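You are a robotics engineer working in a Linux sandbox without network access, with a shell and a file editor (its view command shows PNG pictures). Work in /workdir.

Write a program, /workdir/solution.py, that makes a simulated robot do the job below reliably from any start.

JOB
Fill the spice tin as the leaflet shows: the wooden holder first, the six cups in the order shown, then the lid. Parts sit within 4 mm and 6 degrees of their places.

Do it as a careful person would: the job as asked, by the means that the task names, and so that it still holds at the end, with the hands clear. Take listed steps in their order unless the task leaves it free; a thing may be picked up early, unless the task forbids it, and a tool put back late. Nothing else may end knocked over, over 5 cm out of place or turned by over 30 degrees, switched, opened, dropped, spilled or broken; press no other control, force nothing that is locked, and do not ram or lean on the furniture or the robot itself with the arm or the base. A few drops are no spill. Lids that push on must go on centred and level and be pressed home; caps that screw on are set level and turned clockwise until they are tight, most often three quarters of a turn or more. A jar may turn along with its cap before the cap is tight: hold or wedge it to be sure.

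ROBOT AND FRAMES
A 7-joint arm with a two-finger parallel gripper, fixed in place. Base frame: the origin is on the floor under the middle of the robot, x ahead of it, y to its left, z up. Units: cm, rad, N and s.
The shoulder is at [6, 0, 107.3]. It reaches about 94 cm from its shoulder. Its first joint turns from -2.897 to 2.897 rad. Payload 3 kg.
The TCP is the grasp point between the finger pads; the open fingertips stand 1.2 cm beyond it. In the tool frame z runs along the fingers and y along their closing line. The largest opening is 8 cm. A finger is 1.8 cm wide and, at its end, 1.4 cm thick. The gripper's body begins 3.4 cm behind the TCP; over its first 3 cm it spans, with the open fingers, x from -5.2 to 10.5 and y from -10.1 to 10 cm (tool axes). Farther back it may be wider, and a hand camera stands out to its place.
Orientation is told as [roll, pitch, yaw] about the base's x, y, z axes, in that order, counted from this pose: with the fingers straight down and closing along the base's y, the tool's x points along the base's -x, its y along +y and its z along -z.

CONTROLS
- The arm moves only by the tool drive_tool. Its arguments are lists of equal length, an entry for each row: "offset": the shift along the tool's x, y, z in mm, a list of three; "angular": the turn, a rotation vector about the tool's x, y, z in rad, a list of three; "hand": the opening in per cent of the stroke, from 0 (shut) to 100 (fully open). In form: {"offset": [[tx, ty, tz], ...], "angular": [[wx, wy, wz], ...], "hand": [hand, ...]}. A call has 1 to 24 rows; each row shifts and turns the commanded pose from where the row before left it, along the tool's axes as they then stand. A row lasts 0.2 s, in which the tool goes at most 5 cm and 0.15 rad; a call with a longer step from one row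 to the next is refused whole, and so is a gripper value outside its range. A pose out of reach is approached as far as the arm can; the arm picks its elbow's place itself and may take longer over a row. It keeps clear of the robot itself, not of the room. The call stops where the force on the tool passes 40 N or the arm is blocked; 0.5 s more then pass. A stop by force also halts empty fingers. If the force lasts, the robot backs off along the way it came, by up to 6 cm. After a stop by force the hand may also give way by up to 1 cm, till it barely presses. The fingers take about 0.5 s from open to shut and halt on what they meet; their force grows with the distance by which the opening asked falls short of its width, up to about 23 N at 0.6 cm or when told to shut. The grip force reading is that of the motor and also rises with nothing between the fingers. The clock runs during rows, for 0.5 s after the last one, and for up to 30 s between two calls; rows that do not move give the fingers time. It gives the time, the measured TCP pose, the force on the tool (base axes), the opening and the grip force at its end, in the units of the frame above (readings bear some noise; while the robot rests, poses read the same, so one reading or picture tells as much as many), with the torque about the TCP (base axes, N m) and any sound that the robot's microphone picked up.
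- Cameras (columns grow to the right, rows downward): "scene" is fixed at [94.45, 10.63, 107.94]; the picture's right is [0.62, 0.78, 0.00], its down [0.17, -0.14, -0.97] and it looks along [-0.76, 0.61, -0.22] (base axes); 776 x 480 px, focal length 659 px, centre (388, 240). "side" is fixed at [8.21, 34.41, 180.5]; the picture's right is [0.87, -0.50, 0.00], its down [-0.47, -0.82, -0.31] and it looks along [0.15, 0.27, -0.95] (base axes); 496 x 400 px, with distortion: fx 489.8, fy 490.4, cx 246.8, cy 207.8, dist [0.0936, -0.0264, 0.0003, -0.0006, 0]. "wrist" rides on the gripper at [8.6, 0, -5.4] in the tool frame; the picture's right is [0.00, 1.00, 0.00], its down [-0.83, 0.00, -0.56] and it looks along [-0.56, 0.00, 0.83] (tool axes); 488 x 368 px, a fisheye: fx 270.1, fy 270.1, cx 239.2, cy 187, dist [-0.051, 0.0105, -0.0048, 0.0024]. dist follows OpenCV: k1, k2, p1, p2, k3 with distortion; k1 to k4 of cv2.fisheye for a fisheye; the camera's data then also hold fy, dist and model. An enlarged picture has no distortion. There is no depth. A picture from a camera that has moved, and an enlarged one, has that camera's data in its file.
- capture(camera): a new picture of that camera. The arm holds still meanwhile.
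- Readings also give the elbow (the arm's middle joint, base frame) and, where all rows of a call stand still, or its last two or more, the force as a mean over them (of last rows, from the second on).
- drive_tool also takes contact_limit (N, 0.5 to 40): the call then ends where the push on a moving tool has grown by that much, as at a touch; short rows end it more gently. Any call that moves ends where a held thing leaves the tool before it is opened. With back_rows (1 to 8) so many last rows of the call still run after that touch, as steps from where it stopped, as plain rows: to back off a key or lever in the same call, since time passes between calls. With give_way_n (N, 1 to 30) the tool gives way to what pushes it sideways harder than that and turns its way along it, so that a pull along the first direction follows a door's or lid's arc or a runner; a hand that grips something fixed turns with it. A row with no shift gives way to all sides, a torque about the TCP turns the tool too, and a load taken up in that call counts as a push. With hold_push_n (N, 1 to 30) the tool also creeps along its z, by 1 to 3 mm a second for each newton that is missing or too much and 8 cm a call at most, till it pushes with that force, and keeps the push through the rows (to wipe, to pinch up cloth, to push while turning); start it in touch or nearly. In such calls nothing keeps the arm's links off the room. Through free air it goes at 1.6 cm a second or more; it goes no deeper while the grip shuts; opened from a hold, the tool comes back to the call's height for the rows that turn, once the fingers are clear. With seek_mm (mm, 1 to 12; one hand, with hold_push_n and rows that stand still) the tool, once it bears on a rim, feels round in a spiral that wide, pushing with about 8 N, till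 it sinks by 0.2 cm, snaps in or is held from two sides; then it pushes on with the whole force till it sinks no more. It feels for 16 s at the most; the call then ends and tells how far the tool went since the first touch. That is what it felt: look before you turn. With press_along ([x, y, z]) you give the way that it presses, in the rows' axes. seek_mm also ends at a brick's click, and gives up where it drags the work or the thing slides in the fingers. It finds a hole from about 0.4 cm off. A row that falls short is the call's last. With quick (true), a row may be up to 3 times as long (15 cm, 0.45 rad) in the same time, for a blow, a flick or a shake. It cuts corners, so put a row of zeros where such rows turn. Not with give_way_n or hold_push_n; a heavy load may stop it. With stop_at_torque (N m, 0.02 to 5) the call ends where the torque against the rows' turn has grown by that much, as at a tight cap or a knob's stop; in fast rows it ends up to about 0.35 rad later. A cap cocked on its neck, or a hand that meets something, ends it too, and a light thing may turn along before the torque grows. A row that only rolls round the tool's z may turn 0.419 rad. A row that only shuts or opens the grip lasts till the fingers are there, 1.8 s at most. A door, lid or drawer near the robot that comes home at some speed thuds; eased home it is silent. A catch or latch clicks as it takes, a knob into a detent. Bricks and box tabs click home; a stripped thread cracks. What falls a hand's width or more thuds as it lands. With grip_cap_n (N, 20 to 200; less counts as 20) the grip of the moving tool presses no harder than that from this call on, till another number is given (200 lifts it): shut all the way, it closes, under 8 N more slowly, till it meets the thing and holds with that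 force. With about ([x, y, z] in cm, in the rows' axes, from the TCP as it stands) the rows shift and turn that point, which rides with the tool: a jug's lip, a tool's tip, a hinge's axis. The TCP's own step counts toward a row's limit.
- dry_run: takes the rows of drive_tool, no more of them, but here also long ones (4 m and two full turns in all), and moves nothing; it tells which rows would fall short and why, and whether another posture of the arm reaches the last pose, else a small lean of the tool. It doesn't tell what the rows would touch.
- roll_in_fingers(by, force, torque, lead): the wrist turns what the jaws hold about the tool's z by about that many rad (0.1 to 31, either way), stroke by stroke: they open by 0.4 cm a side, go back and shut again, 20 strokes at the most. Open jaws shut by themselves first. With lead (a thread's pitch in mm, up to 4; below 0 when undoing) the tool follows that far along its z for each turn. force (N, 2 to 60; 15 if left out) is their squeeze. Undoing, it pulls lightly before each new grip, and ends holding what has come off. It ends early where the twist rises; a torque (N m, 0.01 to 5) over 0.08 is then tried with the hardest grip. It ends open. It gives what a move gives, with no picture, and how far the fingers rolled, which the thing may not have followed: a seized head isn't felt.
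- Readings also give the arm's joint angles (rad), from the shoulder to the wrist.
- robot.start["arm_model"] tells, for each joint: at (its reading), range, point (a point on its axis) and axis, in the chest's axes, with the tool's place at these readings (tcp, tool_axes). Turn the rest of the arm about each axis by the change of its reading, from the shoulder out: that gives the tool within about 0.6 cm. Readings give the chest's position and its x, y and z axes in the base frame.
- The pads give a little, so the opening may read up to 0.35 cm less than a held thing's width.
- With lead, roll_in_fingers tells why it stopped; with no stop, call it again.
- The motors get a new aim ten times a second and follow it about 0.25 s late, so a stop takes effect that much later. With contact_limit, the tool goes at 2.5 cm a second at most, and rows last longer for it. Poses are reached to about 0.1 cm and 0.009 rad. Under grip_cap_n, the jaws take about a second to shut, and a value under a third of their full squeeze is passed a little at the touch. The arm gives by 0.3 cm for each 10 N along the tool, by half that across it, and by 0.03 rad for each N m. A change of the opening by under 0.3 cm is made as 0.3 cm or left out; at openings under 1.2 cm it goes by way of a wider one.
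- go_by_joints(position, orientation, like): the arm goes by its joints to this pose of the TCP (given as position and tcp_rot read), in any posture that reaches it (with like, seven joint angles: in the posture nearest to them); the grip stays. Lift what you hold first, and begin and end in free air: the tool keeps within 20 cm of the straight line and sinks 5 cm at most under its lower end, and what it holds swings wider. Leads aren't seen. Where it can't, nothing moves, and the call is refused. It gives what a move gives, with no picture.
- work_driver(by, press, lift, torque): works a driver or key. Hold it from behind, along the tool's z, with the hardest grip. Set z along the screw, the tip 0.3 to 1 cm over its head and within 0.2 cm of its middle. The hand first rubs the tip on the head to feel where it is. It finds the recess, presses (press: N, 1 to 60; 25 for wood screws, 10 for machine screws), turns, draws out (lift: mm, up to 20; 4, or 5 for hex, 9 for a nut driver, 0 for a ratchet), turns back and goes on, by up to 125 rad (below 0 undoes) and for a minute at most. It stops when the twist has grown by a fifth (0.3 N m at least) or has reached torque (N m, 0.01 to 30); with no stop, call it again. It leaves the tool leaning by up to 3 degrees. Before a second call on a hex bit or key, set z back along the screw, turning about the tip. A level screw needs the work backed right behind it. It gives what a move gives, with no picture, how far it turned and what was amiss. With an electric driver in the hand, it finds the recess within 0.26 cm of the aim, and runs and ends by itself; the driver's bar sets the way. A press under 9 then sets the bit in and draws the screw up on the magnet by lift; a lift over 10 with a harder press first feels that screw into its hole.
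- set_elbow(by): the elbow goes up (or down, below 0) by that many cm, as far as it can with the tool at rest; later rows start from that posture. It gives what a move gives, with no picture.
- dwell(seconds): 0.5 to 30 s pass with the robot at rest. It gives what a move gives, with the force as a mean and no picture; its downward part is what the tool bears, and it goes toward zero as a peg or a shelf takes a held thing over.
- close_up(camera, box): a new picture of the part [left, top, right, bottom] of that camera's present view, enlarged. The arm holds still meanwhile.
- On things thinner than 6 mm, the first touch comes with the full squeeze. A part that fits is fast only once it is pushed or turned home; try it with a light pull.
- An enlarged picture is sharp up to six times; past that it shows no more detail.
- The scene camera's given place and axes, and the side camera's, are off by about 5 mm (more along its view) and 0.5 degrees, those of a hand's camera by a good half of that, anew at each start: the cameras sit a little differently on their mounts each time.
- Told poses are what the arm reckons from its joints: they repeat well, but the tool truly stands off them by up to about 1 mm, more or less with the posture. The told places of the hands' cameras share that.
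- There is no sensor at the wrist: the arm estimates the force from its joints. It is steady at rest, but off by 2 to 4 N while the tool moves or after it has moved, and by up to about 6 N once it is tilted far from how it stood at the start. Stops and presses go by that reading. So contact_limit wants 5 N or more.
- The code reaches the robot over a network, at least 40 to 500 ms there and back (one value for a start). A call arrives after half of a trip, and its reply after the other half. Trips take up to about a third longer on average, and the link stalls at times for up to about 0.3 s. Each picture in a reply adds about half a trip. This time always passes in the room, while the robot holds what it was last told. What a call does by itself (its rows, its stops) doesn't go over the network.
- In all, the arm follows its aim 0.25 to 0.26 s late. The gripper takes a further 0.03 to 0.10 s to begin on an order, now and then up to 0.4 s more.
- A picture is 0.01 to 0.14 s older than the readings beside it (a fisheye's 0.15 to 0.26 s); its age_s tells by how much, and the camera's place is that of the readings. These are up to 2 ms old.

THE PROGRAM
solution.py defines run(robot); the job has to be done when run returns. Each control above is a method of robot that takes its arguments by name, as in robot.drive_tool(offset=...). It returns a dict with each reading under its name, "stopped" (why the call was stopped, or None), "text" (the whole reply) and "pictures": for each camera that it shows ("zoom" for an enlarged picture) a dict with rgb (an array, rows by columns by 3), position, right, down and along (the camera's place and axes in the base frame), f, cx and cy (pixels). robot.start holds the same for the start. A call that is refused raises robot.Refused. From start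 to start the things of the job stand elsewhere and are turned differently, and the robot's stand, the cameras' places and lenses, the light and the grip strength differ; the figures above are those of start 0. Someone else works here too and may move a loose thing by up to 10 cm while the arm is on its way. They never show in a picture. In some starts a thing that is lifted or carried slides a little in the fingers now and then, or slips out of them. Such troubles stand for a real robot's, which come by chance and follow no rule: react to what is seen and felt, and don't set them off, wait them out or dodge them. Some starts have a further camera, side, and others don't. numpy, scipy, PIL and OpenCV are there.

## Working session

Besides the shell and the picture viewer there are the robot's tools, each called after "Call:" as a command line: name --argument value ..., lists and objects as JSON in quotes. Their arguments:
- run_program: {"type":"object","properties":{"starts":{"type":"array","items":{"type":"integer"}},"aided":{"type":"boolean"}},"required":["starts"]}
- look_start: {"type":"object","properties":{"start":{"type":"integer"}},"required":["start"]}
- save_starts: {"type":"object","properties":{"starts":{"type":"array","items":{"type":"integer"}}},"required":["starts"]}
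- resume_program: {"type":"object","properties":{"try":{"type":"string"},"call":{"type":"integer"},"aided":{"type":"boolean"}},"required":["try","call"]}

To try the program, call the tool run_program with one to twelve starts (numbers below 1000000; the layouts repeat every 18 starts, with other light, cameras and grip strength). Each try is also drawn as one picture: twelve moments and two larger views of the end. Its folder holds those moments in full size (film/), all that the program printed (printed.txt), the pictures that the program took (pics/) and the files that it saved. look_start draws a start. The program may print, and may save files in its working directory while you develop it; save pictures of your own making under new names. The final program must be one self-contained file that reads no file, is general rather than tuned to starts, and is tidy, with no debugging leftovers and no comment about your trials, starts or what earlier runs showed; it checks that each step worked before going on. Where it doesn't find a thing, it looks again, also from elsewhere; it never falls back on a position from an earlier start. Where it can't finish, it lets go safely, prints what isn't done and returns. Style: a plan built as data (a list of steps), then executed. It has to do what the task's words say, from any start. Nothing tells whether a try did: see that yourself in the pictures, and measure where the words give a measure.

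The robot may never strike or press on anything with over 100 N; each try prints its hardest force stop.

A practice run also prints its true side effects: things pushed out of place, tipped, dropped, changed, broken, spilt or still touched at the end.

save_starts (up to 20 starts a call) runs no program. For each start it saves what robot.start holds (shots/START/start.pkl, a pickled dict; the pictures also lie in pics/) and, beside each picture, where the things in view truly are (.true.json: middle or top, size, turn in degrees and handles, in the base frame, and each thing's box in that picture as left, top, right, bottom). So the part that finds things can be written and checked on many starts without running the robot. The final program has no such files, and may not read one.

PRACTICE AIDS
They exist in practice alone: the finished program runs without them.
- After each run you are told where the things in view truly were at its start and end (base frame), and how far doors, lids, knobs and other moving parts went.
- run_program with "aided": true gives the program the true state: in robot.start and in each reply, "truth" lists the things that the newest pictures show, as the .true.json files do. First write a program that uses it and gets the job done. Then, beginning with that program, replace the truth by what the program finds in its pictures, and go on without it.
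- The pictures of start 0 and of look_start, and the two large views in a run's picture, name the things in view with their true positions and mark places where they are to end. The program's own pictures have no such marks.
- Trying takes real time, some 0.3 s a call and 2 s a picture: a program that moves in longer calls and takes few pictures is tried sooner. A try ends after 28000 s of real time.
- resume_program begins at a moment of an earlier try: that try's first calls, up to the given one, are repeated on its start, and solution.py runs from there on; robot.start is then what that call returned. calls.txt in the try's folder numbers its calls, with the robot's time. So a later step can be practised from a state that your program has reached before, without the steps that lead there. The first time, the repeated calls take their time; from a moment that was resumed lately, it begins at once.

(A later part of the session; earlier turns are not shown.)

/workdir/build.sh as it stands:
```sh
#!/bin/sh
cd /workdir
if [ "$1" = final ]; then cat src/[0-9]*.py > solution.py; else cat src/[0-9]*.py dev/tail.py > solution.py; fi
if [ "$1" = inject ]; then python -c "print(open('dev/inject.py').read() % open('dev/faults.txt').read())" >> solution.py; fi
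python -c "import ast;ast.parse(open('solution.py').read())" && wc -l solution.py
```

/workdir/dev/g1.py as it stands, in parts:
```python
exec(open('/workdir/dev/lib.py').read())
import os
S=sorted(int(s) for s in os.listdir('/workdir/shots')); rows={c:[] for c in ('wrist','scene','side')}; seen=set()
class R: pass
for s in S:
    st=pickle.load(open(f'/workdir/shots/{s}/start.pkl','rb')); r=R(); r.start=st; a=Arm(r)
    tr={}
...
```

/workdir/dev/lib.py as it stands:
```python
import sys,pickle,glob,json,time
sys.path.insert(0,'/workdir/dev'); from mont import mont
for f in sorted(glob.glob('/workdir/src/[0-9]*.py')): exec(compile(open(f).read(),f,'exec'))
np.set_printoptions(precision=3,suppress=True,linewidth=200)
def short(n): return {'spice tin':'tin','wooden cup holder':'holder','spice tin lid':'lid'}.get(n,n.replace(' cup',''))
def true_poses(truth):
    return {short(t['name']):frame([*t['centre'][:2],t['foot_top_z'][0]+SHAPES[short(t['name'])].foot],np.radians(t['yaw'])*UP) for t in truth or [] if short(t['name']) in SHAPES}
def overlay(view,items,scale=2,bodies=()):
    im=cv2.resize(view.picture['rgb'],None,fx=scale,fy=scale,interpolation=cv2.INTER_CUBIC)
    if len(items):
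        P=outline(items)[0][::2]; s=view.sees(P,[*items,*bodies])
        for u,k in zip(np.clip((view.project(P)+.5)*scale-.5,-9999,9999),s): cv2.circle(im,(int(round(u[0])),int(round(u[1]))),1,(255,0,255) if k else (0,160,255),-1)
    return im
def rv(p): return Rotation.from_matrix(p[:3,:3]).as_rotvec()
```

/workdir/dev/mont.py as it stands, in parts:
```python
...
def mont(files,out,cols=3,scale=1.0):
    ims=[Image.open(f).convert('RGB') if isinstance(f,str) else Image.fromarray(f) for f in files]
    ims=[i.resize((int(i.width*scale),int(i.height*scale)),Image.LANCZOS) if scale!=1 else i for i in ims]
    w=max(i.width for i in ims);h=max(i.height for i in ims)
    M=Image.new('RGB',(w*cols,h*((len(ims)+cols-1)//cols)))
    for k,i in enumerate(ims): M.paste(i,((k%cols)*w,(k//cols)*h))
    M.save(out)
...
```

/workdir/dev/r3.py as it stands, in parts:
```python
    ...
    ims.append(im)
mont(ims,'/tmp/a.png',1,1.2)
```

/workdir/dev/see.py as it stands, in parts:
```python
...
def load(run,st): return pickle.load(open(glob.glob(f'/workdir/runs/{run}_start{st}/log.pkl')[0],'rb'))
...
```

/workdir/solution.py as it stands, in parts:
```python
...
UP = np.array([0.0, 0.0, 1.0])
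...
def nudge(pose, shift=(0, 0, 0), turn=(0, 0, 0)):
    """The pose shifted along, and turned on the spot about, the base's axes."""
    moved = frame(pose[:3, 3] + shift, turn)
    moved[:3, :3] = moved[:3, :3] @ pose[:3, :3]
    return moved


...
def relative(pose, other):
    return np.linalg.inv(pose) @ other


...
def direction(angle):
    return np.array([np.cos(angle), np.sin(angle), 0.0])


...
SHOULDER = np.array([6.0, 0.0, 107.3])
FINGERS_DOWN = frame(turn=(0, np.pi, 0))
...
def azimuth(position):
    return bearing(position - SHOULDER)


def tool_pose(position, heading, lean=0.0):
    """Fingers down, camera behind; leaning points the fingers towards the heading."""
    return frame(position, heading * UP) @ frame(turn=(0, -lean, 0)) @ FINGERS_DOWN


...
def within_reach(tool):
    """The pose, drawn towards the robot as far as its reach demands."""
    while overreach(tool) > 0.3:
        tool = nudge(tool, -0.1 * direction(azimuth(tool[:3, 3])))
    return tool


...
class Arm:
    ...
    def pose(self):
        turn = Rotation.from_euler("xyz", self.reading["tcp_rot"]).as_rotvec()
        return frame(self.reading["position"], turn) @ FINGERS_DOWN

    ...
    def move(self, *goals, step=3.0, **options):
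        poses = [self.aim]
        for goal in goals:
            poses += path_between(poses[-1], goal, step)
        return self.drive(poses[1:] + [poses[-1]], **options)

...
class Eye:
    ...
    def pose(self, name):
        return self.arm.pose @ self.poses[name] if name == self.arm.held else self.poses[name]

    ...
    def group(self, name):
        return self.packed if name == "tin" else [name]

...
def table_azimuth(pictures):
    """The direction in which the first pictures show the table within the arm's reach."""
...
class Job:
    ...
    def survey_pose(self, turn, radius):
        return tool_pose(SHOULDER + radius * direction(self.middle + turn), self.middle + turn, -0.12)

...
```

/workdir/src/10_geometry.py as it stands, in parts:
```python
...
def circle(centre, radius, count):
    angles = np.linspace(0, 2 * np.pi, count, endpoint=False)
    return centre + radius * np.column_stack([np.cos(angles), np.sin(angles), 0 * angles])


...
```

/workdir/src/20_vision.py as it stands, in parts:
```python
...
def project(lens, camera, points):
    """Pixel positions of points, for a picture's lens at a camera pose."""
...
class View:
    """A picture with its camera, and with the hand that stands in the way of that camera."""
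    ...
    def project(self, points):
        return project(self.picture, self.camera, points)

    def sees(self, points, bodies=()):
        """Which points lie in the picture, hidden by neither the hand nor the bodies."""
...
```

```bash
cd /workdir && cat > /tmp/x.py <<'EOF'
import glob,re,numpy as np
n=0
for f in sorted(glob.glob('/workdir/runs/01[0-3]*/dev.txt')):
    for l in open(f):
        m=re.search(r"err \[(.*?)\] ([\d.]+) F .* j7 \S+ (.*)",l)
        if m:
            n+=1; e=np.linalg.norm([float(x) for x in m.group(1).split()])
            if (e>0.35 or float(m.group(2))>0.03) and not m.group(3).strip(): print(f[14:-8],l.strip()[:170])
print(n)
EOF
python /tmp/x.py | tail -30
./build.sh final && cat >> solution.py <<'EOF'

def run(robot):
    np.set_printoptions(precision=2, suppress=True, linewidth=200)
    job = Job(robot); arm = job.arm; out = open('tour.txt', 'w')
    job.middle = table_azimuth(robot.start['pictures'])
    def show(tag, goal):
        r = arm.reading; e = relative(goal, arm.pose)
        print(tag, 't', r['clock'], 'err %.2f %.3f' % (np.linalg.norm(e[:3, 3]), np.linalg.norm(Rotation.from_matrix(e[:3, :3]).as_rotvec())), np.array(r['joint angles']), np.array(r['elbow']), [l[:110] for l in r['text'].splitlines() if 'reach' in l], file=out, flush=True)
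    home = job.survey_pose(0, 46)
    arm.reading = robot.go_by_joints(position=home[:3, 3].tolist(), orientation=Rotation.from_matrix((home @ np.linalg.inv(FINGERS_DOWN))[:3, :3]).as_euler('xyz').tolist(), like=[job.middle, -0.2, 0, 2.3, 0, 1.0, 0])
    arm.aim = arm.pose; show('home', home); print(arm.reading['text'], file=out)
    rng = np.random.default_rng(0)
    tour = [(a, 46, 107.3, 0, -0.12) for a in (2.1, 0.5, 2.5, 1.5)]
    for a, r in ((2.15, 62), (2.0, 48), (1.5, 44), (2.2, 50), (1.5, 66), (0.7, 60), (2.1, 58)):
        tour += [(a, r, 88, tw, -0.1) for tw in rng.permutation([-1.8, 0, 1.7, 3.4])]
    for a, r, z, tw, lean in tour:
        goal = tool_pose((*(SHOULDER + r * direction(a))[:2], z), a + tw, lean)
        try: arm.move(goal)
        except robot.Refused: pass
        show((a, r, float(tw)), within_reach(goal))
EOF
```

```text
010_start14 mv press t502 n16 {'contact_limit': 20.0} to [29.91 65.74 81.25] tw 0.09 lean 0.26 err [0.02 0.04 1.17] 0.008 F [-2.5 -4.8 18.9] op 2.5 j7 -0.22
010_start20 mv press t410 n16 {'contact_limit': 20.0} to [24.85 74.76 81.23] tw 0.08 lean 0.36 err [0.   0.05 1.13] 0.008 F [-0.8 -5.2 17.8] op 2.48 j7 -0.07
010_start22 mv press t409 n16 {'contact_limit': 20.0} to [16.73 71.9  81.24] tw 0.08 lean 0.11 err [0.06 0.09 0.95] 0.006 F [ 0.9 -4.1 15.5] op 2.48 j7 -0.15
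010_start23 mv press t462 n16 {'contact_limit': 20.0} to [21.17 70.76 81.22] tw 0.08 lean 0.35 err [0.01 0.01 1.22] 0.013 F [-0.7 -5.7 19.6] op 2.51 j7 -0.02
010_start26 mv insert t81 n44 {'contact_limit': 8} to [70.44 41.47 77.94] tw 0.25 lean 0.35 err [0.11 0.01 0.34] 0.008 F [3.1 1.5 2.9] op 2.5 j7 -0.53
010_start26 mv press t396 n16 {'contact_limit': 20.0} to [70.4  41.65 81.13] tw 3.23 lean -0.66 err [0.03 0.02 1.27] 0.012 F [ 1.5 -3.  20.8] op 2.48 j7 -2.65
011_start36 mv press t527 n16 {'contact_limit': 20.0} to [20.77 72.71 81.23] tw 0.08 lean 0.26 err [0.01 0.07 1.  ] 0.006 F [ 1.  -5.1 14.6] op 2.46 j7 0.06
011_start37 mv survey t319 n30  to [ -9.17  29.6  107.3 ] tw -0.00 lean -0.12 err [16.2  -4.05  0.  ] 0.279 F [ 0.4  0.3 -0.5] op 8.0 j7 0.39
011_start38 mv survey t451 n30  to [ -9.23  30.26 107.28] tw 0.00 lean -0.12 err [15.08 -4.34 -0.02] 0.253 F [-0.7  0.1  0.4] op 7.94 j7 0.38
011_start39 mv survey t567 n30  to [ -8.58  28.36 107.32] tw -0.01 lean -0.12 err [18.36 -3.75  0.02] 0.329 F [ 0.9 -1.5 -0.5] op 7.96 j7 0.39
012_start40 mv press t546 n16 {'contact_limit': 20.0} to [17.95 71.47 81.15] tw 0.08 lean 0.11 err [0.05 0.   1.  ] 0.012 F [-1.1 -4.9 19. ] op 2.48 j7 -0.04
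012_start41 mv press t456 n16 {'contact_limit': 20.0} to [21.13 70.71 81.44] tw 0.08 lean 0.34 err [-0.01 -0.02  0.99] 0.005 F [-0.9 -3.1 11.8] op 2.46 j7 0.12
012_start42 mv press t431 n16 {'contact_limit': 20.0} to [13.34 67.15 81.23] tw 0.08 lean 0.01 err [-0.05  0.04  0.99] 0.003 F [ 0.8 -3.8 18.1] op 2.45 j7 -0.10
012_start44 mv press t444 n16 {'contact_limit': 20.0} to [70.25 41.55 81.08] tw 3.23 lean -0.61 err [0.04 0.06 1.26] 0.013 F [ 0.8 -5.3 19.6] op 2.5 j7 -2.52
012_start48 mv press t448 n16 {'contact_limit': 20.0} to [22.58 62.69 81.18] tw 0.17 lean 0.01 err [0.01 0.1  0.99] 0.007 F [-0.1 -4.  16.8] op 2.48 j7 -0.19
012_start50 mv press t600 n16 {'contact_limit': 20.0} to [29.95 65.63 81.16] tw 0.08 lean 0.26 err [0.05 0.07 1.26] 0.005 F [-1.2 -7.4 21.2] op 2.46 j7 0.12
013_start52 mv survey t35 n35  to [-17.    39.79 107.37] tw -0.00 lean -0.12 err [13.94 12.38  0.07] 0.410 F [-1.2  0.1  1.1] op 8.0 j7 0.09
013_start57 mv survey t3 n28  to [ -8.52  39.27 108.93] tw -1.70 lean -0.02 err [-24.29  -5.68   1.63] 1.133 F [-1.7 -0.6 -0.2] op 8.0 j7 0.86
5002
1053 solution.py
```

Call:
run_program --starts '[214]' --aided true

```text
start 214: the program crashed; ended at 0 s after 1 calls; force stops 0; side effects: none; picture: runs/019_start214/film.png
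truly, at the start (base frame, cm): spice tin middle [8.9, 73.3, 76.6], turned -179.0 degrees; wooden cup holder middle [-16.8, 73.6, 76.1], turned 138.0 degrees; turmeric cup middle [20.4, 55.7, 76.1], turned 50.0 degrees; chilli cup middle [-14.1, 53.3, 76.1], turned 59.0 degrees; fennel cup middle [30.0, 52.0, 76.1], turned -132.0 degrees; cumin cup middle [-5.7, 53.3, 76.1], turned 76.0 degrees; mustard cup middle [2.6, 55.1, 76.1], turned 161.0 degrees; salt cup middle [-23.9, 52.6, 76.1], turned -108.0 degrees; spice tin lid middle [33.4, 71.5, 75.6], turned -179.0 degrees
truly, at the end (base frame, cm): spice tin middle [8.9, 73.3, 76.6], turned -179.0 degrees; wooden cup holder middle [-16.8, 73.6, 76.1], turned 138.0 degrees; turmeric cup middle [20.4, 55.7, 76.1], turned 50.0 degrees; chilli cup middle [-14.1, 53.3, 76.1], turned 59.0 degrees; fennel cup middle [30.0, 52.0, 76.1], turned -132.0 degrees; cumin cup middle [-5.7, 53.3, 76.1], turned 76.0 degrees; mustard cup middle [2.6, 55.1, 76.1], turned 161.0 degrees; salt cup middle [-23.9, 52.6, 76.1], turned -108.0 degrees; spice tin lid middle [33.4, 71.5, 75.6], turned -179.0 degrees
Traceback (most recent call last):
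  File "solution.py", line 1063, in run
    arm.reading = robot.go_by_joints(position=home[:3, 3].tolist(), orientation=Rotation.from_matrix((home @ np.linalg.inv(FINGERS_DOWN))[:3, :3]).as_euler('xyz').tolist(), like=[job.middle, -0.2, 0, 2.3, 0, 1.0, 0])
                  ~~~~~~~~~~~~~~~~~~^^^^^^^^^^^^^^^^^^^^^^^^^^^^^^^^^^^^^^^^^^^^^^^^^^^^^^^^^^^^^^^^^^^^^^^^^^^^^^^^^^^^^^^^^^^^^^^^^^^^^^^^^^^^^^^^^^^^^^^^^^^^^^^^^^^^^^^^^^^^^^^^^^^^^^^^^^^^^^^^^^^^^^^^^^^^^^^^^^^^
Refused: it found no way there; nothing moved
```

```bash
cd /workdir && cat $(ls -d runs/*_start214 | tail -1)/tour.txt
```

```text
(no output)
```

```bash
cd /workdir && python - <<'EOF'
s=open('solution.py').read()
i=s.index("    arm.reading = robot.go_by_joints"); j=s.index("    rng = np.random.default_rng(0)")
s=s[:i]+"""    show('start', arm.pose); p = arm.pose
    arm.reading = robot.set_elbow(by=20); show('elbow', p); print(arm.reading['text'], file=out)
    arm.aim = arm.pose
    try: arm.move(home)
    except robot.Refused: pass
    show('home', home)
"""+s[j:]
open('solution.py','w').write(s)
EOF
```

```text
(no output)
```

Call:
run_program --starts '[214]' --aided true

```text
start 214: the program ran to its end; ended at 134 s after 50 calls; force stops 0; side effects: none; picture: runs/020_start214/film.png
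truly, at the start (base frame, cm): spice tin middle [8.9, 73.3, 76.6], turned -179.0 degrees; wooden cup holder middle [-16.8, 73.6, 76.1], turned 138.0 degrees; turmeric cup middle [20.4, 55.7, 76.1], turned 50.0 degrees; chilli cup middle [-14.1, 53.3, 76.1], turned 59.0 degrees; fennel cup middle [30.0, 52.0, 76.1], turned -132.0 degrees; cumin cup middle [-5.7, 53.3, 76.1], turned 76.0 degrees; mustard cup middle [2.6, 55.1, 76.1], turned 161.0 degrees; salt cup middle [-23.9, 52.6, 76.1], turned -108.0 degrees; spice tin lid middle [33.4, 71.5, 75.6], turned -179.0 degrees
truly, at the end (base frame, cm): spice tin middle [8.9, 73.3, 76.6], turned -179.0 degrees; wooden cup holder middle [-16.8, 73.6, 76.1], turned 138.0 degrees; turmeric cup middle [20.4, 55.7, 76.1], turned 50.0 degrees; chilli cup middle [-14.1, 53.3, 76.1], turned 59.0 degrees; fennel cup middle [30.0, 52.0, 76.1], turned -132.0 degrees; cumin cup middle [-5.7, 53.3, 76.1], turned 76.0 degrees; mustard cup middle [2.6, 55.1, 76.1], turned 161.0 degrees; salt cup middle [-23.9, 52.6, 76.1], turned -108.0 degrees; spice tin lid middle [33.4, 71.5, 75.6], turned -179.0 degrees
```

```bash
cd /workdir && cat $(ls -d runs/*_start214 | tail -1)/tour.txt
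```

```text
start t 0.0 err 0.00 0.000 [ 0.84 -0.72  1.3   2.48  0.81  1.07  1.59] [-12.6   -8.79 132.59] []
elbow t 1.1 err 0.01 0.000 [ 0.86 -0.67  1.28  2.48  0.76  1.03  1.62] [-11.53  -8.29 133.61] ['out of reach, approached as far as the arm can: row 1']
clock: 1.1
position: [-19.3, 36.19, 98.3]
tcp_rot: [-0.002, 0.0, -0.002]
wrist_force: [-0.3, 1.1, -0.6]
torque: [-0.13, -0.07, -0.01]
opening: 8.0
grasp_force: 0.0
joint angles: [0.862, -0.667, 1.283, 2.482, 0.763, 1.033, 1.618]
elbow: [-11.53, -8.29, 133.61]
out of reach, approached as far as the arm can: row 1
chest position: [0.01, -0.01, 107.28]
chest axes: [[1.0, 0.0, 0.0], [0.0, 1.0, 0.0], [0.0, 0.0, 1.0]]
home t 5.5 err 23.24 0.923 [ 0.29 -1.42  1.23  2.36  1.24  1.73  0.54] [-25.78  -1.3  114.8 ] ["out of reach, approached as far as the arm can: row 11 (row 11: the arm would meet the robot's body; short by "]
(2.1, 46, 0.0) t 10.0 err 0.03 0.003 [ 0.45 -1.18  1.2   2.17  0.96  1.72 -0.77] [-22.52  -5.3  122.2 ] []
(0.5, 46, 0.0) t 13.0 err 50.72 1.169 [-0.13 -1.5   1.11  2.13  1.15  1.99 -0.91] [-24.01  11.51 113.31] ["out of reach, approached as far as the arm can: row 8 (row 8: the arm would meet the robot's body; short by 0."]
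(2.5, 46, 0.0) t 17.1 err 0.09 0.007 [ 0.75 -1.41  1.14  2.15  1.1   1.9  -0.87] [-21.51 -15.39 115.7 ] []
(1.5, 46, 0.0) t 21.3 err 7.53 0.169 [-0.13 -1.5   1.11  2.14  1.15  1.98 -0.91] [-23.99  11.39 113.29] ["out of reach, approached as far as the arm can: row 15 (row 15: the arm would meet the robot's body; short by "]
(2.15, 62, 1.7) t 26.4 err 0.17 0.007 [ 0.16 -1.44  1.64  1.85  1.39  1.4  -2.37] [-26.31   2.99 110.91] []
(2.15, 62, -1.8) t 34.7 err 0.17 0.006 [ 0.1  -1.43  1.62  1.86  1.53  1.53  1.05] [-25.99   4.89 111.31] []
(2.15, 62, 0.0) t 39.2 err 0.20 0.007 [ 0.07 -1.42  1.64  1.75  1.37  1.56 -0.68] [-25.79   6.12 111.6 ] []
(2.15, 62, 3.4) t 46.3 err 0.16 0.424 [ 0.09 -1.01  1.91  1.94  1.16  1.02 -3.64] [-22.8    5.09 121.77] ["out of reach, approached as far as the arm can: row 4 (row 4: the arm would meet the robot's body; short by 0."]
(2.0, 48, 3.4) t 47.8 err 9.41 0.316 [ 0.22 -0.79  1.9   2.22  1.07  0.83 -3.65] [-19.39   2.3  127.69] ["out of reach, approached as far as the arm can: row 4 (row 4: the arm would meet the robot's body; short by 0."]
(2.0, 48, 1.7) t 51.7 err 0.08 0.004 [ 0.35 -0.98  1.71  2.38  1.14  0.99 -2.41] [-22.01  -1.41 124.09] []
(2.0, 48, 0.0) t 56.1 err 0.08 0.003 [ 0.27 -1.15  1.65  2.29  1.22  1.31 -0.78] [-24.3    0.09 119.48] []
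(2.0, 48, -1.8) t 60.6 err 0.07 0.005 [ 0.3  -1.25  1.61  2.35  1.44  1.39  0.9 ] [-25.21  -1.   117.  ] []
(1.5, 44, 0.0) t 63.7 err 14.18 0.802 [ 0.12 -1.5   1.54  2.36  1.51  1.64  0.2 ] [-26.19   4.52 109.89] ["out of reach, approached as far as the arm can: row 10 (row 10: the arm would meet the robot's body; short by "]
(1.5, 44, 3.4) t 65.5 err 13.30 2.343 [ 0.1  -1.6   1.51  2.35  1.54  1.74 -0.07] [-26.18   5.21 106.8 ] ["out of reach, approached as far as the arm can: row 5 (row 5: the arm would meet the robot's body; short by 0."]
(1.5, 44, -1.8) t 66.6 err 13.30 1.260 [ 0.1  -1.6   1.51  2.35  1.54  1.74 -0.07] [-26.18   5.21 106.8 ] ["out of reach, approached as far as the arm can: row 1 (row 1: the arm would meet the robot's body; short by 0."]
(1.5, 44, 1.7) t 67.7 err 13.30 2.240 [ 0.1  -1.6   1.51  2.35  1.54  1.74 -0.07] [-26.18   5.21 106.8 ] ["out of reach, approached as far as the arm can: row 2 (row 2: the arm would meet the robot's body; short by 0."]
(2.2, 50, -1.8) t 71.8 err 0.11 0.003 [ 0.46 -1.42  1.57  2.3   1.54  1.53  0.9 ] [-25.71  -6.48 112.  ] []
(2.2, 50, 1.7) t 80.1 err 0.12 0.004 [ 0.53 -1.32  1.63  2.29  1.36  1.29 -2.49] [-24.7   -8.31 114.49] []
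(2.2, 50, 3.4) t 83.5 err 0.06 0.455 [ 0.43 -0.69  1.83  2.38  1.05  0.74 -3.65] [-17.1   -1.78 130.3 ] ["out of reach, approached as far as the arm can: row 13 (row 13: the arm would meet the robot's body; short by "]
(2.2, 50, 0.0) t 91.4 err 0.08 0.329 [ 0.41 -1.15  1.67  2.22  1.24  1.34 -0.46] [-24.1   -4.2  119.29] []
(1.5, 66, -1.8) t 95.8 err 19.45 0.777 [-0.1  -1.55  1.53  2.15  1.57  1.69  0.42] [-24.6   11.42 108.31] ["out of reach, approached as far as the arm can: row 14 (row 14: the arm would meet the robot's body; short by "]
(1.5, 66, 1.7) t 97.2 err 19.24 2.692 [-0.11 -1.58  1.52  2.14  1.59  1.71  0.39] [-24.5  11.7 107.4] ["out of reach, approached as far as the arm can: row 2 (row 2: the arm would meet the robot's body; short by 0."]
(1.5, 66, 0.0) t 98.3 err 19.24 0.992 [-0.11 -1.58  1.52  2.14  1.59  1.71  0.39] [-24.5  11.7 107.4] ["out of reach, approached as far as the arm can: row 1 (row 1: the arm would meet the robot's body; short by 0."]
(1.5, 66, 3.4) t 99.4 err 19.07 1.936 [-0.12 -1.62  1.51  2.13  1.61  1.75  0.35] [-24.4   11.98 106.3 ] ["out of reach, approached as far as the arm can: row 2 (row 2: the arm would meet the robot's body; short by 0."]
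(0.7, 60, 1.7) t 100.5 err 56.87 1.847 [-0.12 -1.62  1.51  2.13  1.61  1.75  0.35] [-24.39  12.   106.4 ] ["out of reach, approached as far as the arm can: row 1 (row 1: the arm would meet the robot's body; short by 0."]
(0.7, 60, 3.4) t 101.7 err 56.86 2.736 [-0.12 -1.62  1.51  2.13  1.61  1.75  0.35] [-24.39  12.   106.4 ] ["out of reach, approached as far as the arm can: row 1 (row 1: the arm would meet the robot's body; short by 0."]
(0.7, 60, 0.0) t 102.8 err 56.86 0.147 [-0.12 -1.62  1.51  2.13  1.61  1.75  0.35] [-24.39  12.   106.4 ] ["out of reach, approached as far as the arm can: row 1 (row 1: the arm would meet the robot's body; short by 0."]
(0.7, 60, -1.8) t 103.8 err 56.86 1.653 [-0.12 -1.62  1.51  2.13  1.61  1.75  0.35] [-24.39  12.   106.4 ] ["out of reach, approached as far as the arm can: row 1 (row 1: the arm would meet the robot's body; short by 0."]
(2.1, 58, 1.7) t 111.6 err 0.05 0.006 [ 0.22 -1.38  1.65  2.01  1.36  1.34 -2.41] [-26.21   1.19 112.71] []
(2.1, 58, 0.0) t 115.9 err 0.03 0.005 [ 0.13 -1.42  1.61  1.92  1.38  1.56 -0.73] [-26.11   4.1  111.7 ] []
(2.1, 58, 3.4) t 123.0 err 0.04 0.440 [ 0.13 -0.89  1.9   2.1   1.11  0.92 -3.64] [-21.09   4.21 125.  ] ["out of reach, approached as far as the arm can: row 4 (row 4: the arm would meet the robot's body; short by 0."]
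(2.1, 58, -1.8) t 134.2 err 0.02 0.316 [ 0.17 -1.3   1.67  2.04  1.47  1.4   1.31] [-25.6    2.9  114.91] []
```

```bash
cd /workdir && ./build.sh final && cat >> solution.py <<'EOF'

def run(robot):
    import os, re
    np.set_printoptions(precision=2, suppress=True, linewidth=200)
    job = Job(robot); arm = job.arm; out = open('tour.txt', 'w')
    job.middle = table_azimuth(robot.start['pictures'])
    def show(tag):
        r = arm.reading; arm.aim = arm.pose
        print(tag, 't', r['clock'], np.array(r['position']), np.array(r['joint angles']), np.array(r['elbow']), [l[:130] for l in r['text'].splitlines() if 'reach' in l], file=out, flush=True)
    def joints(tag, pose, like):
        try:
            arm.reading = robot.go_by_joints(position=pose[:3, 3].tolist(), orientation=Rotation.from_matrix((pose @ np.linalg.inv(FINGERS_DOWN))[:3, :3]).as_euler('xyz').tolist(), **({'like': like} if like else {}))
            show(tag); return True
        except robot.Refused as e: print(tag, 'refused', e, file=out, flush=True)
    show('start')
    for by in (3, 3, 3, 20, 20):
        arm.reading = robot.set_elbow(by=by); show('elbow %d' % by)
    p = arm.pose; a = azimuth(p[:3, 3])
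    joints('same', p, [a, -0.2, 0, 2.4, 0, 1.0, a])
    for r, z in ((46, 107), (52, 107), (56, 103)):
        joints('home %d' % r, tool_pose((*(SHOULDER + r * direction(job.middle))[:2], z), job.middle, -0.12), [job.middle, -0.1, 0, 2.3, 0, 1.0, 0])
    for a in (2.0, 2.2, 2.4, 1.5):
        try: arm.move(job.survey_pose(a - job.middle, 46))
        except robot.Refused: pass
        show('az %.1f' % a)
EOF
```

```text
1053 solution.py
```

Call:
run_program --starts '[214,240]' --aided true

```text
start 214: the program ran to its end; ended at 20 s after 13 calls; force stops 0; side effects: none; picture: runs/021_start214/film.png
truly, at the start (base frame, cm): spice tin middle [8.9, 73.3, 76.6], turned -179.0 degrees; wooden cup holder middle [-16.8, 73.6, 76.1], turned 138.0 degrees; turmeric cup middle [20.4, 55.7, 76.1], turned 50.0 degrees; chilli cup middle [-14.1, 53.3, 76.1], turned 59.0 degrees; fennel cup middle [30.0, 52.0, 76.1], turned -132.0 degrees; cumin cup middle [-5.7, 53.3, 76.1], turned 76.0 degrees; mustard cup middle [2.6, 55.1, 76.1], turned 161.0 degrees; salt cup middle [-23.9, 52.6, 76.1], turned -108.0 degrees; spice tin lid middle [33.4, 71.5, 75.6], turned -179.0 degrees
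truly, at the end (base frame, cm): spice tin middle [8.9, 73.3, 76.6], turned -179.0 degrees; wooden cup holder middle [-16.8, 73.6, 76.1], turned 138.0 degrees; turmeric cup middle [20.4, 55.7, 76.1], turned 50.0 degrees; chilli cup middle [-14.1, 53.3, 76.1], turned 59.0 degrees; fennel cup middle [30.0, 52.0, 76.1], turned -132.0 degrees; cumin cup middle [-5.7, 53.3, 76.1], turned 76.0 degrees; mustard cup middle [2.6, 55.1, 76.1], turned 161.0 degrees; salt cup middle [-23.9, 52.6, 76.1], turned -108.0 degrees; spice tin lid middle [33.4, 71.5, 75.6], turned -179.0 degrees

start 240: the program ran to its end; ended at 27 s after 13 calls; force stops 0; side effects: none; picture: runs/021_start240/film.png
truly, at the start (base frame, cm): spice tin middle [13.3, 67.0, 76.6], turned 84.0 degrees; wooden cup holder middle [-13.3, 67.4, 76.1], turned -37.0 degrees; turmeric cup middle [31.2, 50.1, 76.1], turned 101.0 degrees; chilli cup middle [-14.5, 49.0, 76.1], turned 114.0 degrees; fennel cup middle [47.5, 51.5, 76.1], turned 1.0 degrees; cumin cup middle [14.2, 48.6, 76.1], turned -98.0 degrees; mustard cup middle [22.5, 48.5, 76.1], turned -56.0 degrees; salt cup middle [-3.5, 48.4, 76.1], turned 88.0 degrees; spice tin lid middle [40.7, 68.1, 75.6], turned 99.0 degrees
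truly, at the end (base frame, cm): spice tin middle [13.3, 67.0, 76.6], turned 84.0 degrees; wooden cup holder middle [-13.3, 67.4, 76.1], turned -37.0 degrees; turmeric cup middle [31.2, 50.1, 76.1], turned 101.0 degrees; chilli cup middle [-14.5, 49.0, 76.1], turned 114.0 degrees; fennel cup middle [47.5, 51.5, 76.1], turned 1.0 degrees; cumin cup middle [14.2, 48.6, 76.1], turned -98.0 degrees; mustard cup middle [22.5, 48.5, 76.1], turned -56.0 degrees; salt cup middle [-3.5, 48.4, 76.1], turned 88.0 degrees; spice tin lid middle [40.7, 68.1, 75.6], turned 99.0 degrees
```

```bash
cd /workdir && cat $(ls -d runs/*_start214 | tail -1)/tour.txt $(ls -d runs/*_start240 | tail -1)/tour.txt; python -c "
import pickle;s=pickle.load(open('shots/0/start.pkl','rb'));print(s['arm_model'])"
```

```text
start t 0.0 [-19.29  36.19  98.3 ] [ 0.84 -0.72  1.3   2.48  0.81  1.07  1.59] [-12.6   -8.79 132.59] []
elbow 3 t 1.1 [-19.3   36.19  98.3 ] [ 0.86 -0.67  1.28  2.48  0.76  1.03  1.62] [-11.53  -8.29 133.61] []
elbow 3 t 2.1 [-19.29  36.19  98.3 ] [ 0.86 -0.67  1.28  2.48  0.76  1.03  1.62] [-11.53  -8.29 133.61] ['out of reach, approached as far as the arm can: row 1']
elbow 3 t 3.1 [-19.29  36.19  98.3 ] [ 0.86 -0.67  1.28  2.48  0.76  1.03  1.62] [-11.53  -8.29 133.61] ['out of reach, approached as far as the arm can: row 1']
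elbow 20 t 4.2 [-19.29  36.19  98.3 ] [ 0.86 -0.67  1.28  2.48  0.76  1.03  1.62] [-11.53  -8.29 133.61] ['out of reach, approached as far as the arm can: row 1']
elbow 20 t 5.2 [-19.29  36.19  98.3 ] [ 0.86 -0.67  1.28  2.48  0.76  1.03  1.62] [-11.53  -8.29 133.61] ['out of reach, approached as far as the arm can: row 1']
same refused it found no way there; nothing moved
home 46 refused it found no way there; nothing moved
home 52 refused it found no way there; nothing moved
home 56 refused it found no way there; nothing moved
az 2.0 t 11.6 [-13.13  41.81 107.3 ] [ 0.37 -1.15  1.21  2.17  0.94  1.69 -0.76] [-22.52  -2.82 122.99] []
az 2.2 t 13.7 [-21.07  37.23 107.28] [ 0.55 -1.18  1.2   2.16  0.96  1.72 -0.78] [-21.9   -7.98 122.21] []
az 2.4 t 15.8 [-27.96  31.03 107.25] [ 0.74 -1.22  1.2   2.16  0.98  1.74 -0.78] [-20.31 -13.58 121.09] []
az 1.5 t 19.7 [  1.3   45.83 107.21] [-0.13 -1.51  1.11  2.14  1.16  2.   -0.91] [-24.1   11.41 112.91] ["out of reach, approached as far as the arm can: row 13 (row 13: the arm would meet the robot's body; short by 2.1 cm and 0.052 rad"]
start t 0.0 [-11.62  47.33 101.22] [ 0.73 -0.15  1.18  2.29  0.17  0.91  1.8 ] [ -0.21   4.7  138.99] []
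elbow 3 t 1.1 [-11.63  47.33 101.22] [ 0.73 -0.15  1.18  2.29  0.17  0.91  1.8 ] [ -0.21   4.7  138.99] ['out of reach, approached as far as the arm can: row 1']
elbow 3 t 2.3 [-11.63  47.33 101.22] [ 0.73 -0.15  1.18  2.29  0.17  0.91  1.8 ] [ -0.21   4.7  138.99] ['out of reach, approached as far as the arm can: row 1']
elbow 3 t 3.5 [-11.64  47.33 101.22] [ 0.73 -0.15  1.18  2.29  0.17  0.91  1.8 ] [ -0.21   4.7  138.99] ['out of reach, approached as far as the arm can: row 1']
elbow 20 t 4.6 [-11.64  47.33 101.22] [ 0.73 -0.15  1.18  2.29  0.17  0.91  1.8 ] [ -0.21   4.7  138.99] ['out of reach, approached as far as the arm can: row 1']
elbow 20 t 5.8 [-11.64  47.33 101.22] [ 0.73 -0.15  1.18  2.29  0.17  0.91  1.8 ] [ -0.21   4.7  138.99] ['out of reach, approached as far as the arm can: row 1']
same t 8.7 [-11.61  47.34 101.18] [ 1.84 -0.06  0.08  2.3   0.01  0.9   1.92] [  3.6   6.  139.3] []
home 46 t 12.4 [ 16.85  44.69 106.95] [ 1.36 -0.19 -0.02  2.27 -0.01  1.19  0.01] [  6.6    2.01 139.9 ] []
home 52 t 13.8 [ 18.32  50.53 106.97] [ 1.35 -0.01 -0.01  2.06 -0.    1.21  0.  ] [  7.91   7.68 139.  ] []
home 56 t 15.1 [ 19.21  54.42 102.99] [ 1.34  0.14 -0.01  1.97  0.    1.15  0.  ] [  9.    12.31 137.4 ] []
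az 2.0 t 19.1 [-13.15  41.78 107.31] [ 1.74 -0.2   0.25  2.26  0.05  1.2  -0.04] [  3.69   1.22 139.9 ] []
az 2.2 t 21.5 [-16.24  40.18 107.31] [ 2.41 -0.21 -0.32  2.26 -0.07  1.2   0.06] [  6.82   2.79 139.79] ["out of reach, approached as far as the arm can: row 3 (row 3: the arm would meet the robot's body; short by 1.1 cm and 0.017 rad)"]
az 2.4 t 23.3 [-17.87  39.2  107.24] [ 2.82 -0.25 -0.66  2.26 -0.15  1.21  0.13] [  9.    4.3 139.5] ["out of reach, approached as far as the arm can: row 2 (row 2: the arm would meet the robot's body; short by 1.0 cm and 0.017 rad)"]
az 1.5 t 26.9 [  9.22  46.   107.3 ] [ 2.2  -0.24 -0.66  2.25 -0.15  1.2   0.12] [ 10.79   1.91 139.49] []
{'at': [1.75964, -0.18588, 0.22096, 2.46737, 0.05358, 0.85556, 1.94116], 'range': [[-2.86234, 2.86234], [-1.72788, 1.72788], [-2.86234, 2.86234], [0.10472, 3.03687], [-2.86234, 2.86234], [-0.57596, 3.12414], [-3.64774, 2.07694]], 'point': [[6.0, 0.0, 0.0], [6.0, 0.0, 0.0], [7.1, -5.74, 31.06], [3.84, 1.69, 32.54], [-9.05, 33.6, 13.61], [-9.05, 33.6, 13.61], [-12.24, 41.81, 2.92]], 'axis': [[0.0, 0.0, 1.0], [-0.9822, -0.1877, 0.0], [0.0347, -0.1816, 0.9828], [-0.9179, -0.3947, -0.0405], [-0.2739, 0.7042, -0.6551], [-0.932, -0.3626, -0.0001], [-0.0002, 0.0008, -1.0]], 'slides': [False, False, False, False, False, False, False], 'tcp': [-12.25, 41.82, -7.08], 'tool_axes': [[-1.0, -0.0007, 0.0002], [-0.0007, 1.0, 0.0008], [-0.0002, 0.0008, -1.0]]}
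```

```bash
cd /workdir && ./build.sh final && cat >> solution.py <<'EOF'

def run(robot):
    import os, re
    np.set_printoptions(precision=2, suppress=True, linewidth=200)
    job = Job(robot); arm = job.arm; out = open('tour.txt', 'w')
    job.middle = table_azimuth(robot.start['pictures'])
    def show(tag):
        r = arm.reading; arm.aim = arm.pose
        print(tag, 't', r['clock'], np.array(r['position']), np.array(r['joint angles']), np.array(r['elbow']), [l[48:130] for l in r['text'].splitlines() if 'reach' in l], file=out, flush=True)
    def joints(tag, pose, like):
        try:
            arm.reading = robot.go_by_joints(position=pose[:3, 3].tolist(), orientation=Rotation.from_matrix((pose @ np.linalg.inv(FINGERS_DOWN))[:3, :3]).as_euler('xyz').tolist(), **({'like': like} if like else {}))
            show(tag); return True
        except robot.Refused as e: print(tag, 'refused', e, file=out, flush=True)
    show('start'); home = job.survey_pose(0, 46)
    for k in range(6):
        if joints('home', home, [job.middle, -0.1, 0, 2.3, 0, 1.0, 0]): break
        arm.move(nudge(arm.aim, 5 * direction(job.middle - 0.5))); show('step')
        arm.reading = robot.set_elbow(by=20); show('elbow')
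    if '214' not in os.getcwd(): return
    for r in (46, 54, 62, 70):
        for tw in (0, -1.5, 1.5):
            joints('home', home, [job.middle, -0.1, 0, 2.3, 0, 1.0, 0])
            P = [tool_pose((*(SHOULDER + r * direction(a))[:2], 88), a + tw, 0.1 if r > 65 else 0) for a in (1.9, 2.4)]
            try:
                arm.move(P[0]); arm.move(P[1], step=1.5)
            except robot.Refused: pass
            show('r %d tw %.1f az %.2f' % (r, tw, azimuth(arm.pose[:3, 3])))
            arm.move(nudge(arm.aim, 10 * UP))
EOF
```

```text
1053 solution.py
```

Call:
run_program --starts '[214,57]' --aided true

```text
start 214: the program ran to its end; ended at 166 s after 69 calls; force stops 0; side effects: none; picture: runs/022_start214/film.png
truly, at the start (base frame, cm): spice tin middle [8.9, 73.3, 76.6], turned -179.0 degrees; wooden cup holder middle [-16.8, 73.6, 76.1], turned 138.0 degrees; turmeric cup middle [20.4, 55.7, 76.1], turned 50.0 degrees; chilli cup middle [-14.1, 53.3, 76.1], turned 59.0 degrees; fennel cup middle [30.0, 52.0, 76.1], turned -132.0 degrees; cumin cup middle [-5.7, 53.3, 76.1], turned 76.0 degrees; mustard cup middle [2.6, 55.1, 76.1], turned 161.0 degrees; salt cup middle [-23.9, 52.6, 76.1], turned -108.0 degrees; spice tin lid middle [33.4, 71.5, 75.6], turned -179.0 degrees
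truly, at the end (base frame, cm): spice tin middle [8.9, 73.3, 76.6], turned -179.0 degrees; wooden cup holder middle [-16.8, 73.6, 76.1], turned 138.0 degrees; turmeric cup middle [20.4, 55.7, 76.1], turned 50.0 degrees; chilli cup middle [-14.1, 53.3, 76.1], turned 59.0 degrees; fennel cup middle [30.0, 52.0, 76.1], turned -132.0 degrees; cumin cup middle [-5.7, 53.3, 76.1], turned 76.0 degrees; mustard cup middle [2.6, 55.1, 76.1], turned 161.0 degrees; salt cup middle [-23.9, 52.6, 76.1], turned -108.0 degrees; spice tin lid middle [33.4, 71.5, 75.6], turned -179.0 degrees

start 57: the program ran to its end; ended at 13 s after 18 calls; force stops 0; side effects: none; picture: runs/022_start57/film.png
truly, at the start (base frame, cm): spice tin middle [11.3, 74.0, 76.6], turned 165.0 degrees; wooden cup holder middle [-14.8, 73.1, 76.1], turned 94.0 degrees; turmeric cup middle [43.9, 56.9, 76.1], turned 35.0 degrees; chilli cup middle [-18.2, 56.2, 76.1], turned -28.0 degrees; fennel cup middle [25.5, 55.3, 76.1], turned -108.0 degrees; cumin cup middle [34.2, 51.3, 76.1], turned 161.0 degrees; mustard cup middle [17.1, 54.8, 76.1], turned 1.0 degrees; salt cup middle [-5.5, 56.1, 76.1], turned 89.0 degrees; spice tin lid middle [38.5, 74.9, 75.6], turned -176.0 degrees
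truly, at the end (base frame, cm): spice tin middle [11.3, 74.0, 76.6], turned 165.0 degrees; wooden cup holder middle [-14.8, 73.1, 76.1], turned 94.0 degrees; turmeric cup middle [43.9, 56.9, 76.1], turned 35.0 degrees; chilli cup middle [-18.2, 56.2, 76.1], turned -28.0 degrees; fennel cup middle [25.5, 55.3, 76.1], turned -108.0 degrees; cumin cup middle [34.2, 51.3, 76.1], turned 161.0 degrees; mustard cup middle [17.1, 54.8, 76.1], turned 1.0 degrees; salt cup middle [-5.5, 56.1, 76.1], turned 89.0 degrees; spice tin lid middle [38.5, 74.9, 75.6], turned -176.0 degrees
```

```bash
cd /workdir && cat $(ls -d runs/*_start214 | tail -1)/tour.txt | awk 'NR<9 || !/^home t/' ; cat $(ls -d runs/*_start57 | tail -1)/tour.txt
```

```text
start t 0.0 [-19.29  36.19  98.3 ] [ 0.84 -0.72  1.3   2.48  0.81  1.07  1.59] [-12.6   -8.79 132.59] []
home refused it found no way there; nothing moved
step t 2.2 [-16.18  40.19  98.28] [ 0.59 -0.92  1.37  2.4   0.98  1.22  1.38] [-18.49  -6.68 127.81] []
elbow t 3.2 [-16.19  40.17  98.28] [ 0.59 -0.92  1.37  2.4   0.98  1.22  1.38] [-18.49  -6.68 127.81] ['row 1']
home refused it found no way there; nothing moved
step t 5.0 [-13.11  44.11  98.26] [ 0.37 -1.13  1.4   2.31  1.13  1.4   1.21] [-23.02  -2.59 122.01] []
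elbow t 6.0 [-13.12  44.1   98.27] [ 0.37 -1.13  1.4   2.31  1.13  1.4   1.21] [-23.02  -2.59 122.01] ['row 1']
home refused it found no way there; nothing moved
step t 8.0 [-10.11  48.06  98.29] [ 0.2  -1.22  1.41  2.22  1.2   1.49  1.11] [-24.31   2.28 119.38] []
elbow t 9.0 [-10.1   48.06  98.29] [ 0.2  -1.22  1.41  2.22  1.2   1.48  1.11] [-24.31   2.28 119.38] ['row 1']
home refused it found no way there; nothing moved
step t 10.6 [-7.03 52.06 98.29] [ 0.03 -1.26  1.43  2.11  1.24  1.53  1.04] [-24.01   7.29 117.91] []
elbow t 11.7 [-7.04 52.04 98.29] [ 0.03 -1.26  1.43  2.11  1.24  1.53  1.04] [-23.99   7.19 117.89] ['row 1']
home refused it found no way there; nothing moved
step t 13.5 [-5.03 54.64 98.27] [-0.11 -1.48  1.36  2.03  1.4   1.72  0.98] [-24.2   11.49 111.79] ["row 2 (row 2: the arm would meet the robot's body; short by 1.7 cm and 0.0 rad)"]
elbow t 14.6 [-5.06 54.62 98.26] [-0.11 -1.48  1.36  2.03  1.4   1.72  0.98] [-24.31  11.39 111.81] ['row 1']
home refused it found no way there; nothing moved
step t 15.7 [-5.06 54.62 98.26] [-0.11 -1.48  1.36  2.03  1.4   1.72  0.98] [-24.31  11.39 111.81] ["row 1 (row 1: the arm would meet the robot's body; short by 2.5 cm and 0.0 rad)"]
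elbow t 16.7 [-5.06 54.62 98.26] [-0.11 -1.48  1.36  2.03  1.4   1.72  0.98] [-24.31  11.39 111.81] ['row 1']
home refused it found no way there; nothing moved
r 46 tw 0.0 az 2.40 t 26.2 [-28.03  31.11  88.12] [ 0.79 -1.41  1.57  2.4   1.46  1.46 -0.87] [-21.9  -16.3  112.29] []
home refused it found no way there; nothing moved
r 46 tw -1.5 az 2.40 t 38.0 [-28.    31.03  88.  ] [ 0.79 -1.42  1.57  2.41  1.47  1.46  0.63] [-21.9  -16.29 112.12] []
home refused it found no way there; nothing moved
r 46 tw 1.5 az 2.40 t 53.1 [-27.93  31.14  88.05] [ 0.78 -1.28  1.59  2.41  1.39  1.35 -2.37] [-21.3  -15.48 116.19] []
home refused it found no way there; nothing moved
r 54 tw 0.0 az 2.40 t 65.4 [-33.74  36.46  88.1 ] [ 0.59 -1.38  1.61  2.15  1.43  1.42 -0.8 ] [-24.39 -10.41 113.08] []
home refused it found no way there; nothing moved
r 54 tw -1.5 az 2.40 t 77.6 [-33.93  36.49  87.96] [ 0.58 -1.44  1.59  2.14  1.48  1.49  0.69] [-24.69 -10.41 111.1 ] []
home refused it found no way there; nothing moved
r 54 tw 1.5 az 2.40 t 93.3 [-33.8   36.38  87.98] [ 0.57 -1.18  1.7   2.15  1.3   1.25 -2.28] [-23.3   -9.09 118.5 ] []
home refused it found no way there; nothing moved
r 62 tw 0.0 az 2.41 t 106.4 [-39.6   41.22  88.12] [ 0.4  -1.39  1.65  1.87  1.42  1.45 -0.73] [-26.01  -4.51 112.3 ] []
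home refused it found no way there; nothing moved
r 62 tw -1.5 az 2.40 t 119.5 [-39.68  41.92  88.01] [ 0.38 -1.41  1.64  1.85  1.43  1.46  0.79] [-26.1   -3.9  111.91] []
home refused it found no way there; nothing moved
r 62 tw 1.5 az 2.40 t 135.6 [-39.7   41.93  88.03] [ 0.38 -1.44  1.62  1.84  1.45  1.48 -2.21] [-26.2   -4.   111.01] []
home refused it found no way there; nothing moved
r 70 tw 0.0 az 2.40 t 146.9 [-45.6   47.24  88.06] [ 0.21 -1.45  1.66  1.58  1.51  1.4  -0.63] [-26.51   1.41 110.39] []
home refused it found no way there; nothing moved
r 70 tw -1.5 az 2.40 t 157.0 [-45.64  47.23  88.01] [ 0.19 -1.48  1.64  1.5   1.39  1.45  0.94] [-26.5    2.29 109.7 ] []
home refused it found no way there; nothing moved
r 70 tw 1.5 az 2.08 t 164.9 [-27.93  61.12  91.57] [-0.14 -1.64  1.42  1.57  1.72  1.68 -1.06] [-24.21  12.4  106.5 ] ["row 22 (row 22: the arm would meet the robot's body; short by 1.2 cm and 0.087 rad"]
start t 0.0 [-12.54  36.69 109.25] [ 0.94 -0.78  0.93  2.42  0.62  1.31  1.52] [-10.32 -11.2  133.3 ] []
home refused it found no way there; nothing moved
step t 2.1 [ -9.28  40.47 109.24] [ 0.39 -1.26  1.08  2.3   1.01  1.7   1.11] [-23.5   -4.1  120.61] []
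elbow t 3.0 [ -9.28  40.45 109.25] [ 0.39 -1.26  1.08  2.3   1.01  1.7   1.11] [-23.5   -4.21 120.61] ['row 1']
home refused it found no way there; nothing moved
step t 4.8 [ -6.    44.19 109.27] [ 0.07 -1.53  1.05  2.2   1.21  1.96  0.93] [-25.83   5.   112.69] []
elbow t 5.6 [ -6.01  44.17 109.27] [ 0.07 -1.53  1.05  2.2   1.21  1.96  0.93] [-25.83   5.   112.69] ['row 1']
home refused it found no way there; nothing moved
step t 6.8 [ -2.7   48.09 109.23] [-0.08 -1.5   1.08  2.11  1.24  1.95  0.87] [-24.6    9.71 113.29] []
elbow t 7.7 [ -2.72  48.07 109.23] [-0.08 -1.51  1.08  2.11  1.24  1.95  0.87] [-24.61   9.7  113.2 ] ['row 1']
home refused it found no way there; nothing moved
step t 8.7 [ -1.13  50.05 109.26] [-0.13 -1.45  1.11  2.06  1.23  1.91  0.87] [-23.7   11.3  114.71] ["row 2 (row 2: the arm would meet the robot's body; short by 2.4 cm and 0.0 rad)"]
elbow t 9.5 [ -1.15  50.04 109.26] [-0.13 -1.45  1.11  2.06  1.24  1.91  0.87] [-23.7   11.3  114.71] ['row 1']
home refused it found no way there; nothing moved
step t 10.3 [ -1.15  50.04 109.26] [-0.13 -1.45  1.11  2.06  1.24  1.91  0.87] [-23.7   11.3  114.71] ["row 1 (row 1: the arm would meet the robot's body; short by 2.5 cm and 0.0 rad)"]
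elbow t 11.2 [ -1.15  50.04 109.26] [-0.13 -1.45  1.11  2.06  1.24  1.91  0.87] [-23.7   11.3  114.71] ['row 1']
home refused it found no way there; nothing moved
step t 12.0 [ -1.14  50.04 109.26] [-0.13 -1.45  1.11  2.06  1.24  1.91  0.87] [-23.7   11.3  114.71] ["row 1 (row 1: the arm would meet the robot's body; short by 2.5 cm and 0.0 rad)"]
elbow t 12.8 [ -1.15  50.04 109.26] [-0.13 -1.45  1.11  2.06  1.24  1.91  0.87] [-23.7   11.3  114.71] ['row 1']
```

```bash
cd /workdir && cat > /tmp/x.py <<'EOF'
exec(open('/workdir/dev/lib.py').read())
import os
# pictures in which the region behind-left of the shoulder is in view
S=sorted(int(s) for s in os.listdir('/workdir/shots')); ims=[]
P=np.array([[-11,18,z] for z in (80,100,120,140)],float)
sc=[]
for s in S:
    st=pickle.load(open(f'/workdir/shots/{s}/start.pkl','rb'))
    for c in ('scene','side'):
        v=View(st['pictures'][c]); sc.append((v.sees(np.vstack([P,[[6,0,107],[6,0,130],[-15,-10,110]]])).sum(),s,c))
sc.sort(reverse=True); print(sc[:8])
for _,s,c in sc[:4]+[(0,57,'side'),(0,214,'side')]:
    st=pickle.load(open(f'/workdir/shots/{s}/start.pkl','rb')); v=View(st['pictures'][c]); im=v.picture['rgb'].copy()
    for u in v.project(P): cv2.circle(im,(int(u[0]),int(u[1])),3,(255,0,255),-1)
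    cv2.putText(im,'%d %s'%(s,c),(5,15),0,.5,(255,255,0),1); ims.append(cv2.resize(im,(int(im.shape[1]*360/im.shape[0]),360)))
w=max(i.shape[1] for i in ims); ims=[np.pad(i,((0,0),(0,w-i.shape[1]),(0,0))) for i in ims]
mont(ims,'/tmp/a.png',3,1)
EOF
python /tmp/x.py
```

```text
[(np.int64(6), 245, 'scene'), (np.int64(6), 11, 'scene'), (np.int64(5), 253, 'scene'), (np.int64(5), 237, 'scene'), (np.int64(5), 230, 'scene'), (np.int64(5), 223, 'scene'), (np.int64(4), 255, 'scene'), (np.int64(4), 221, 'scene')]
```

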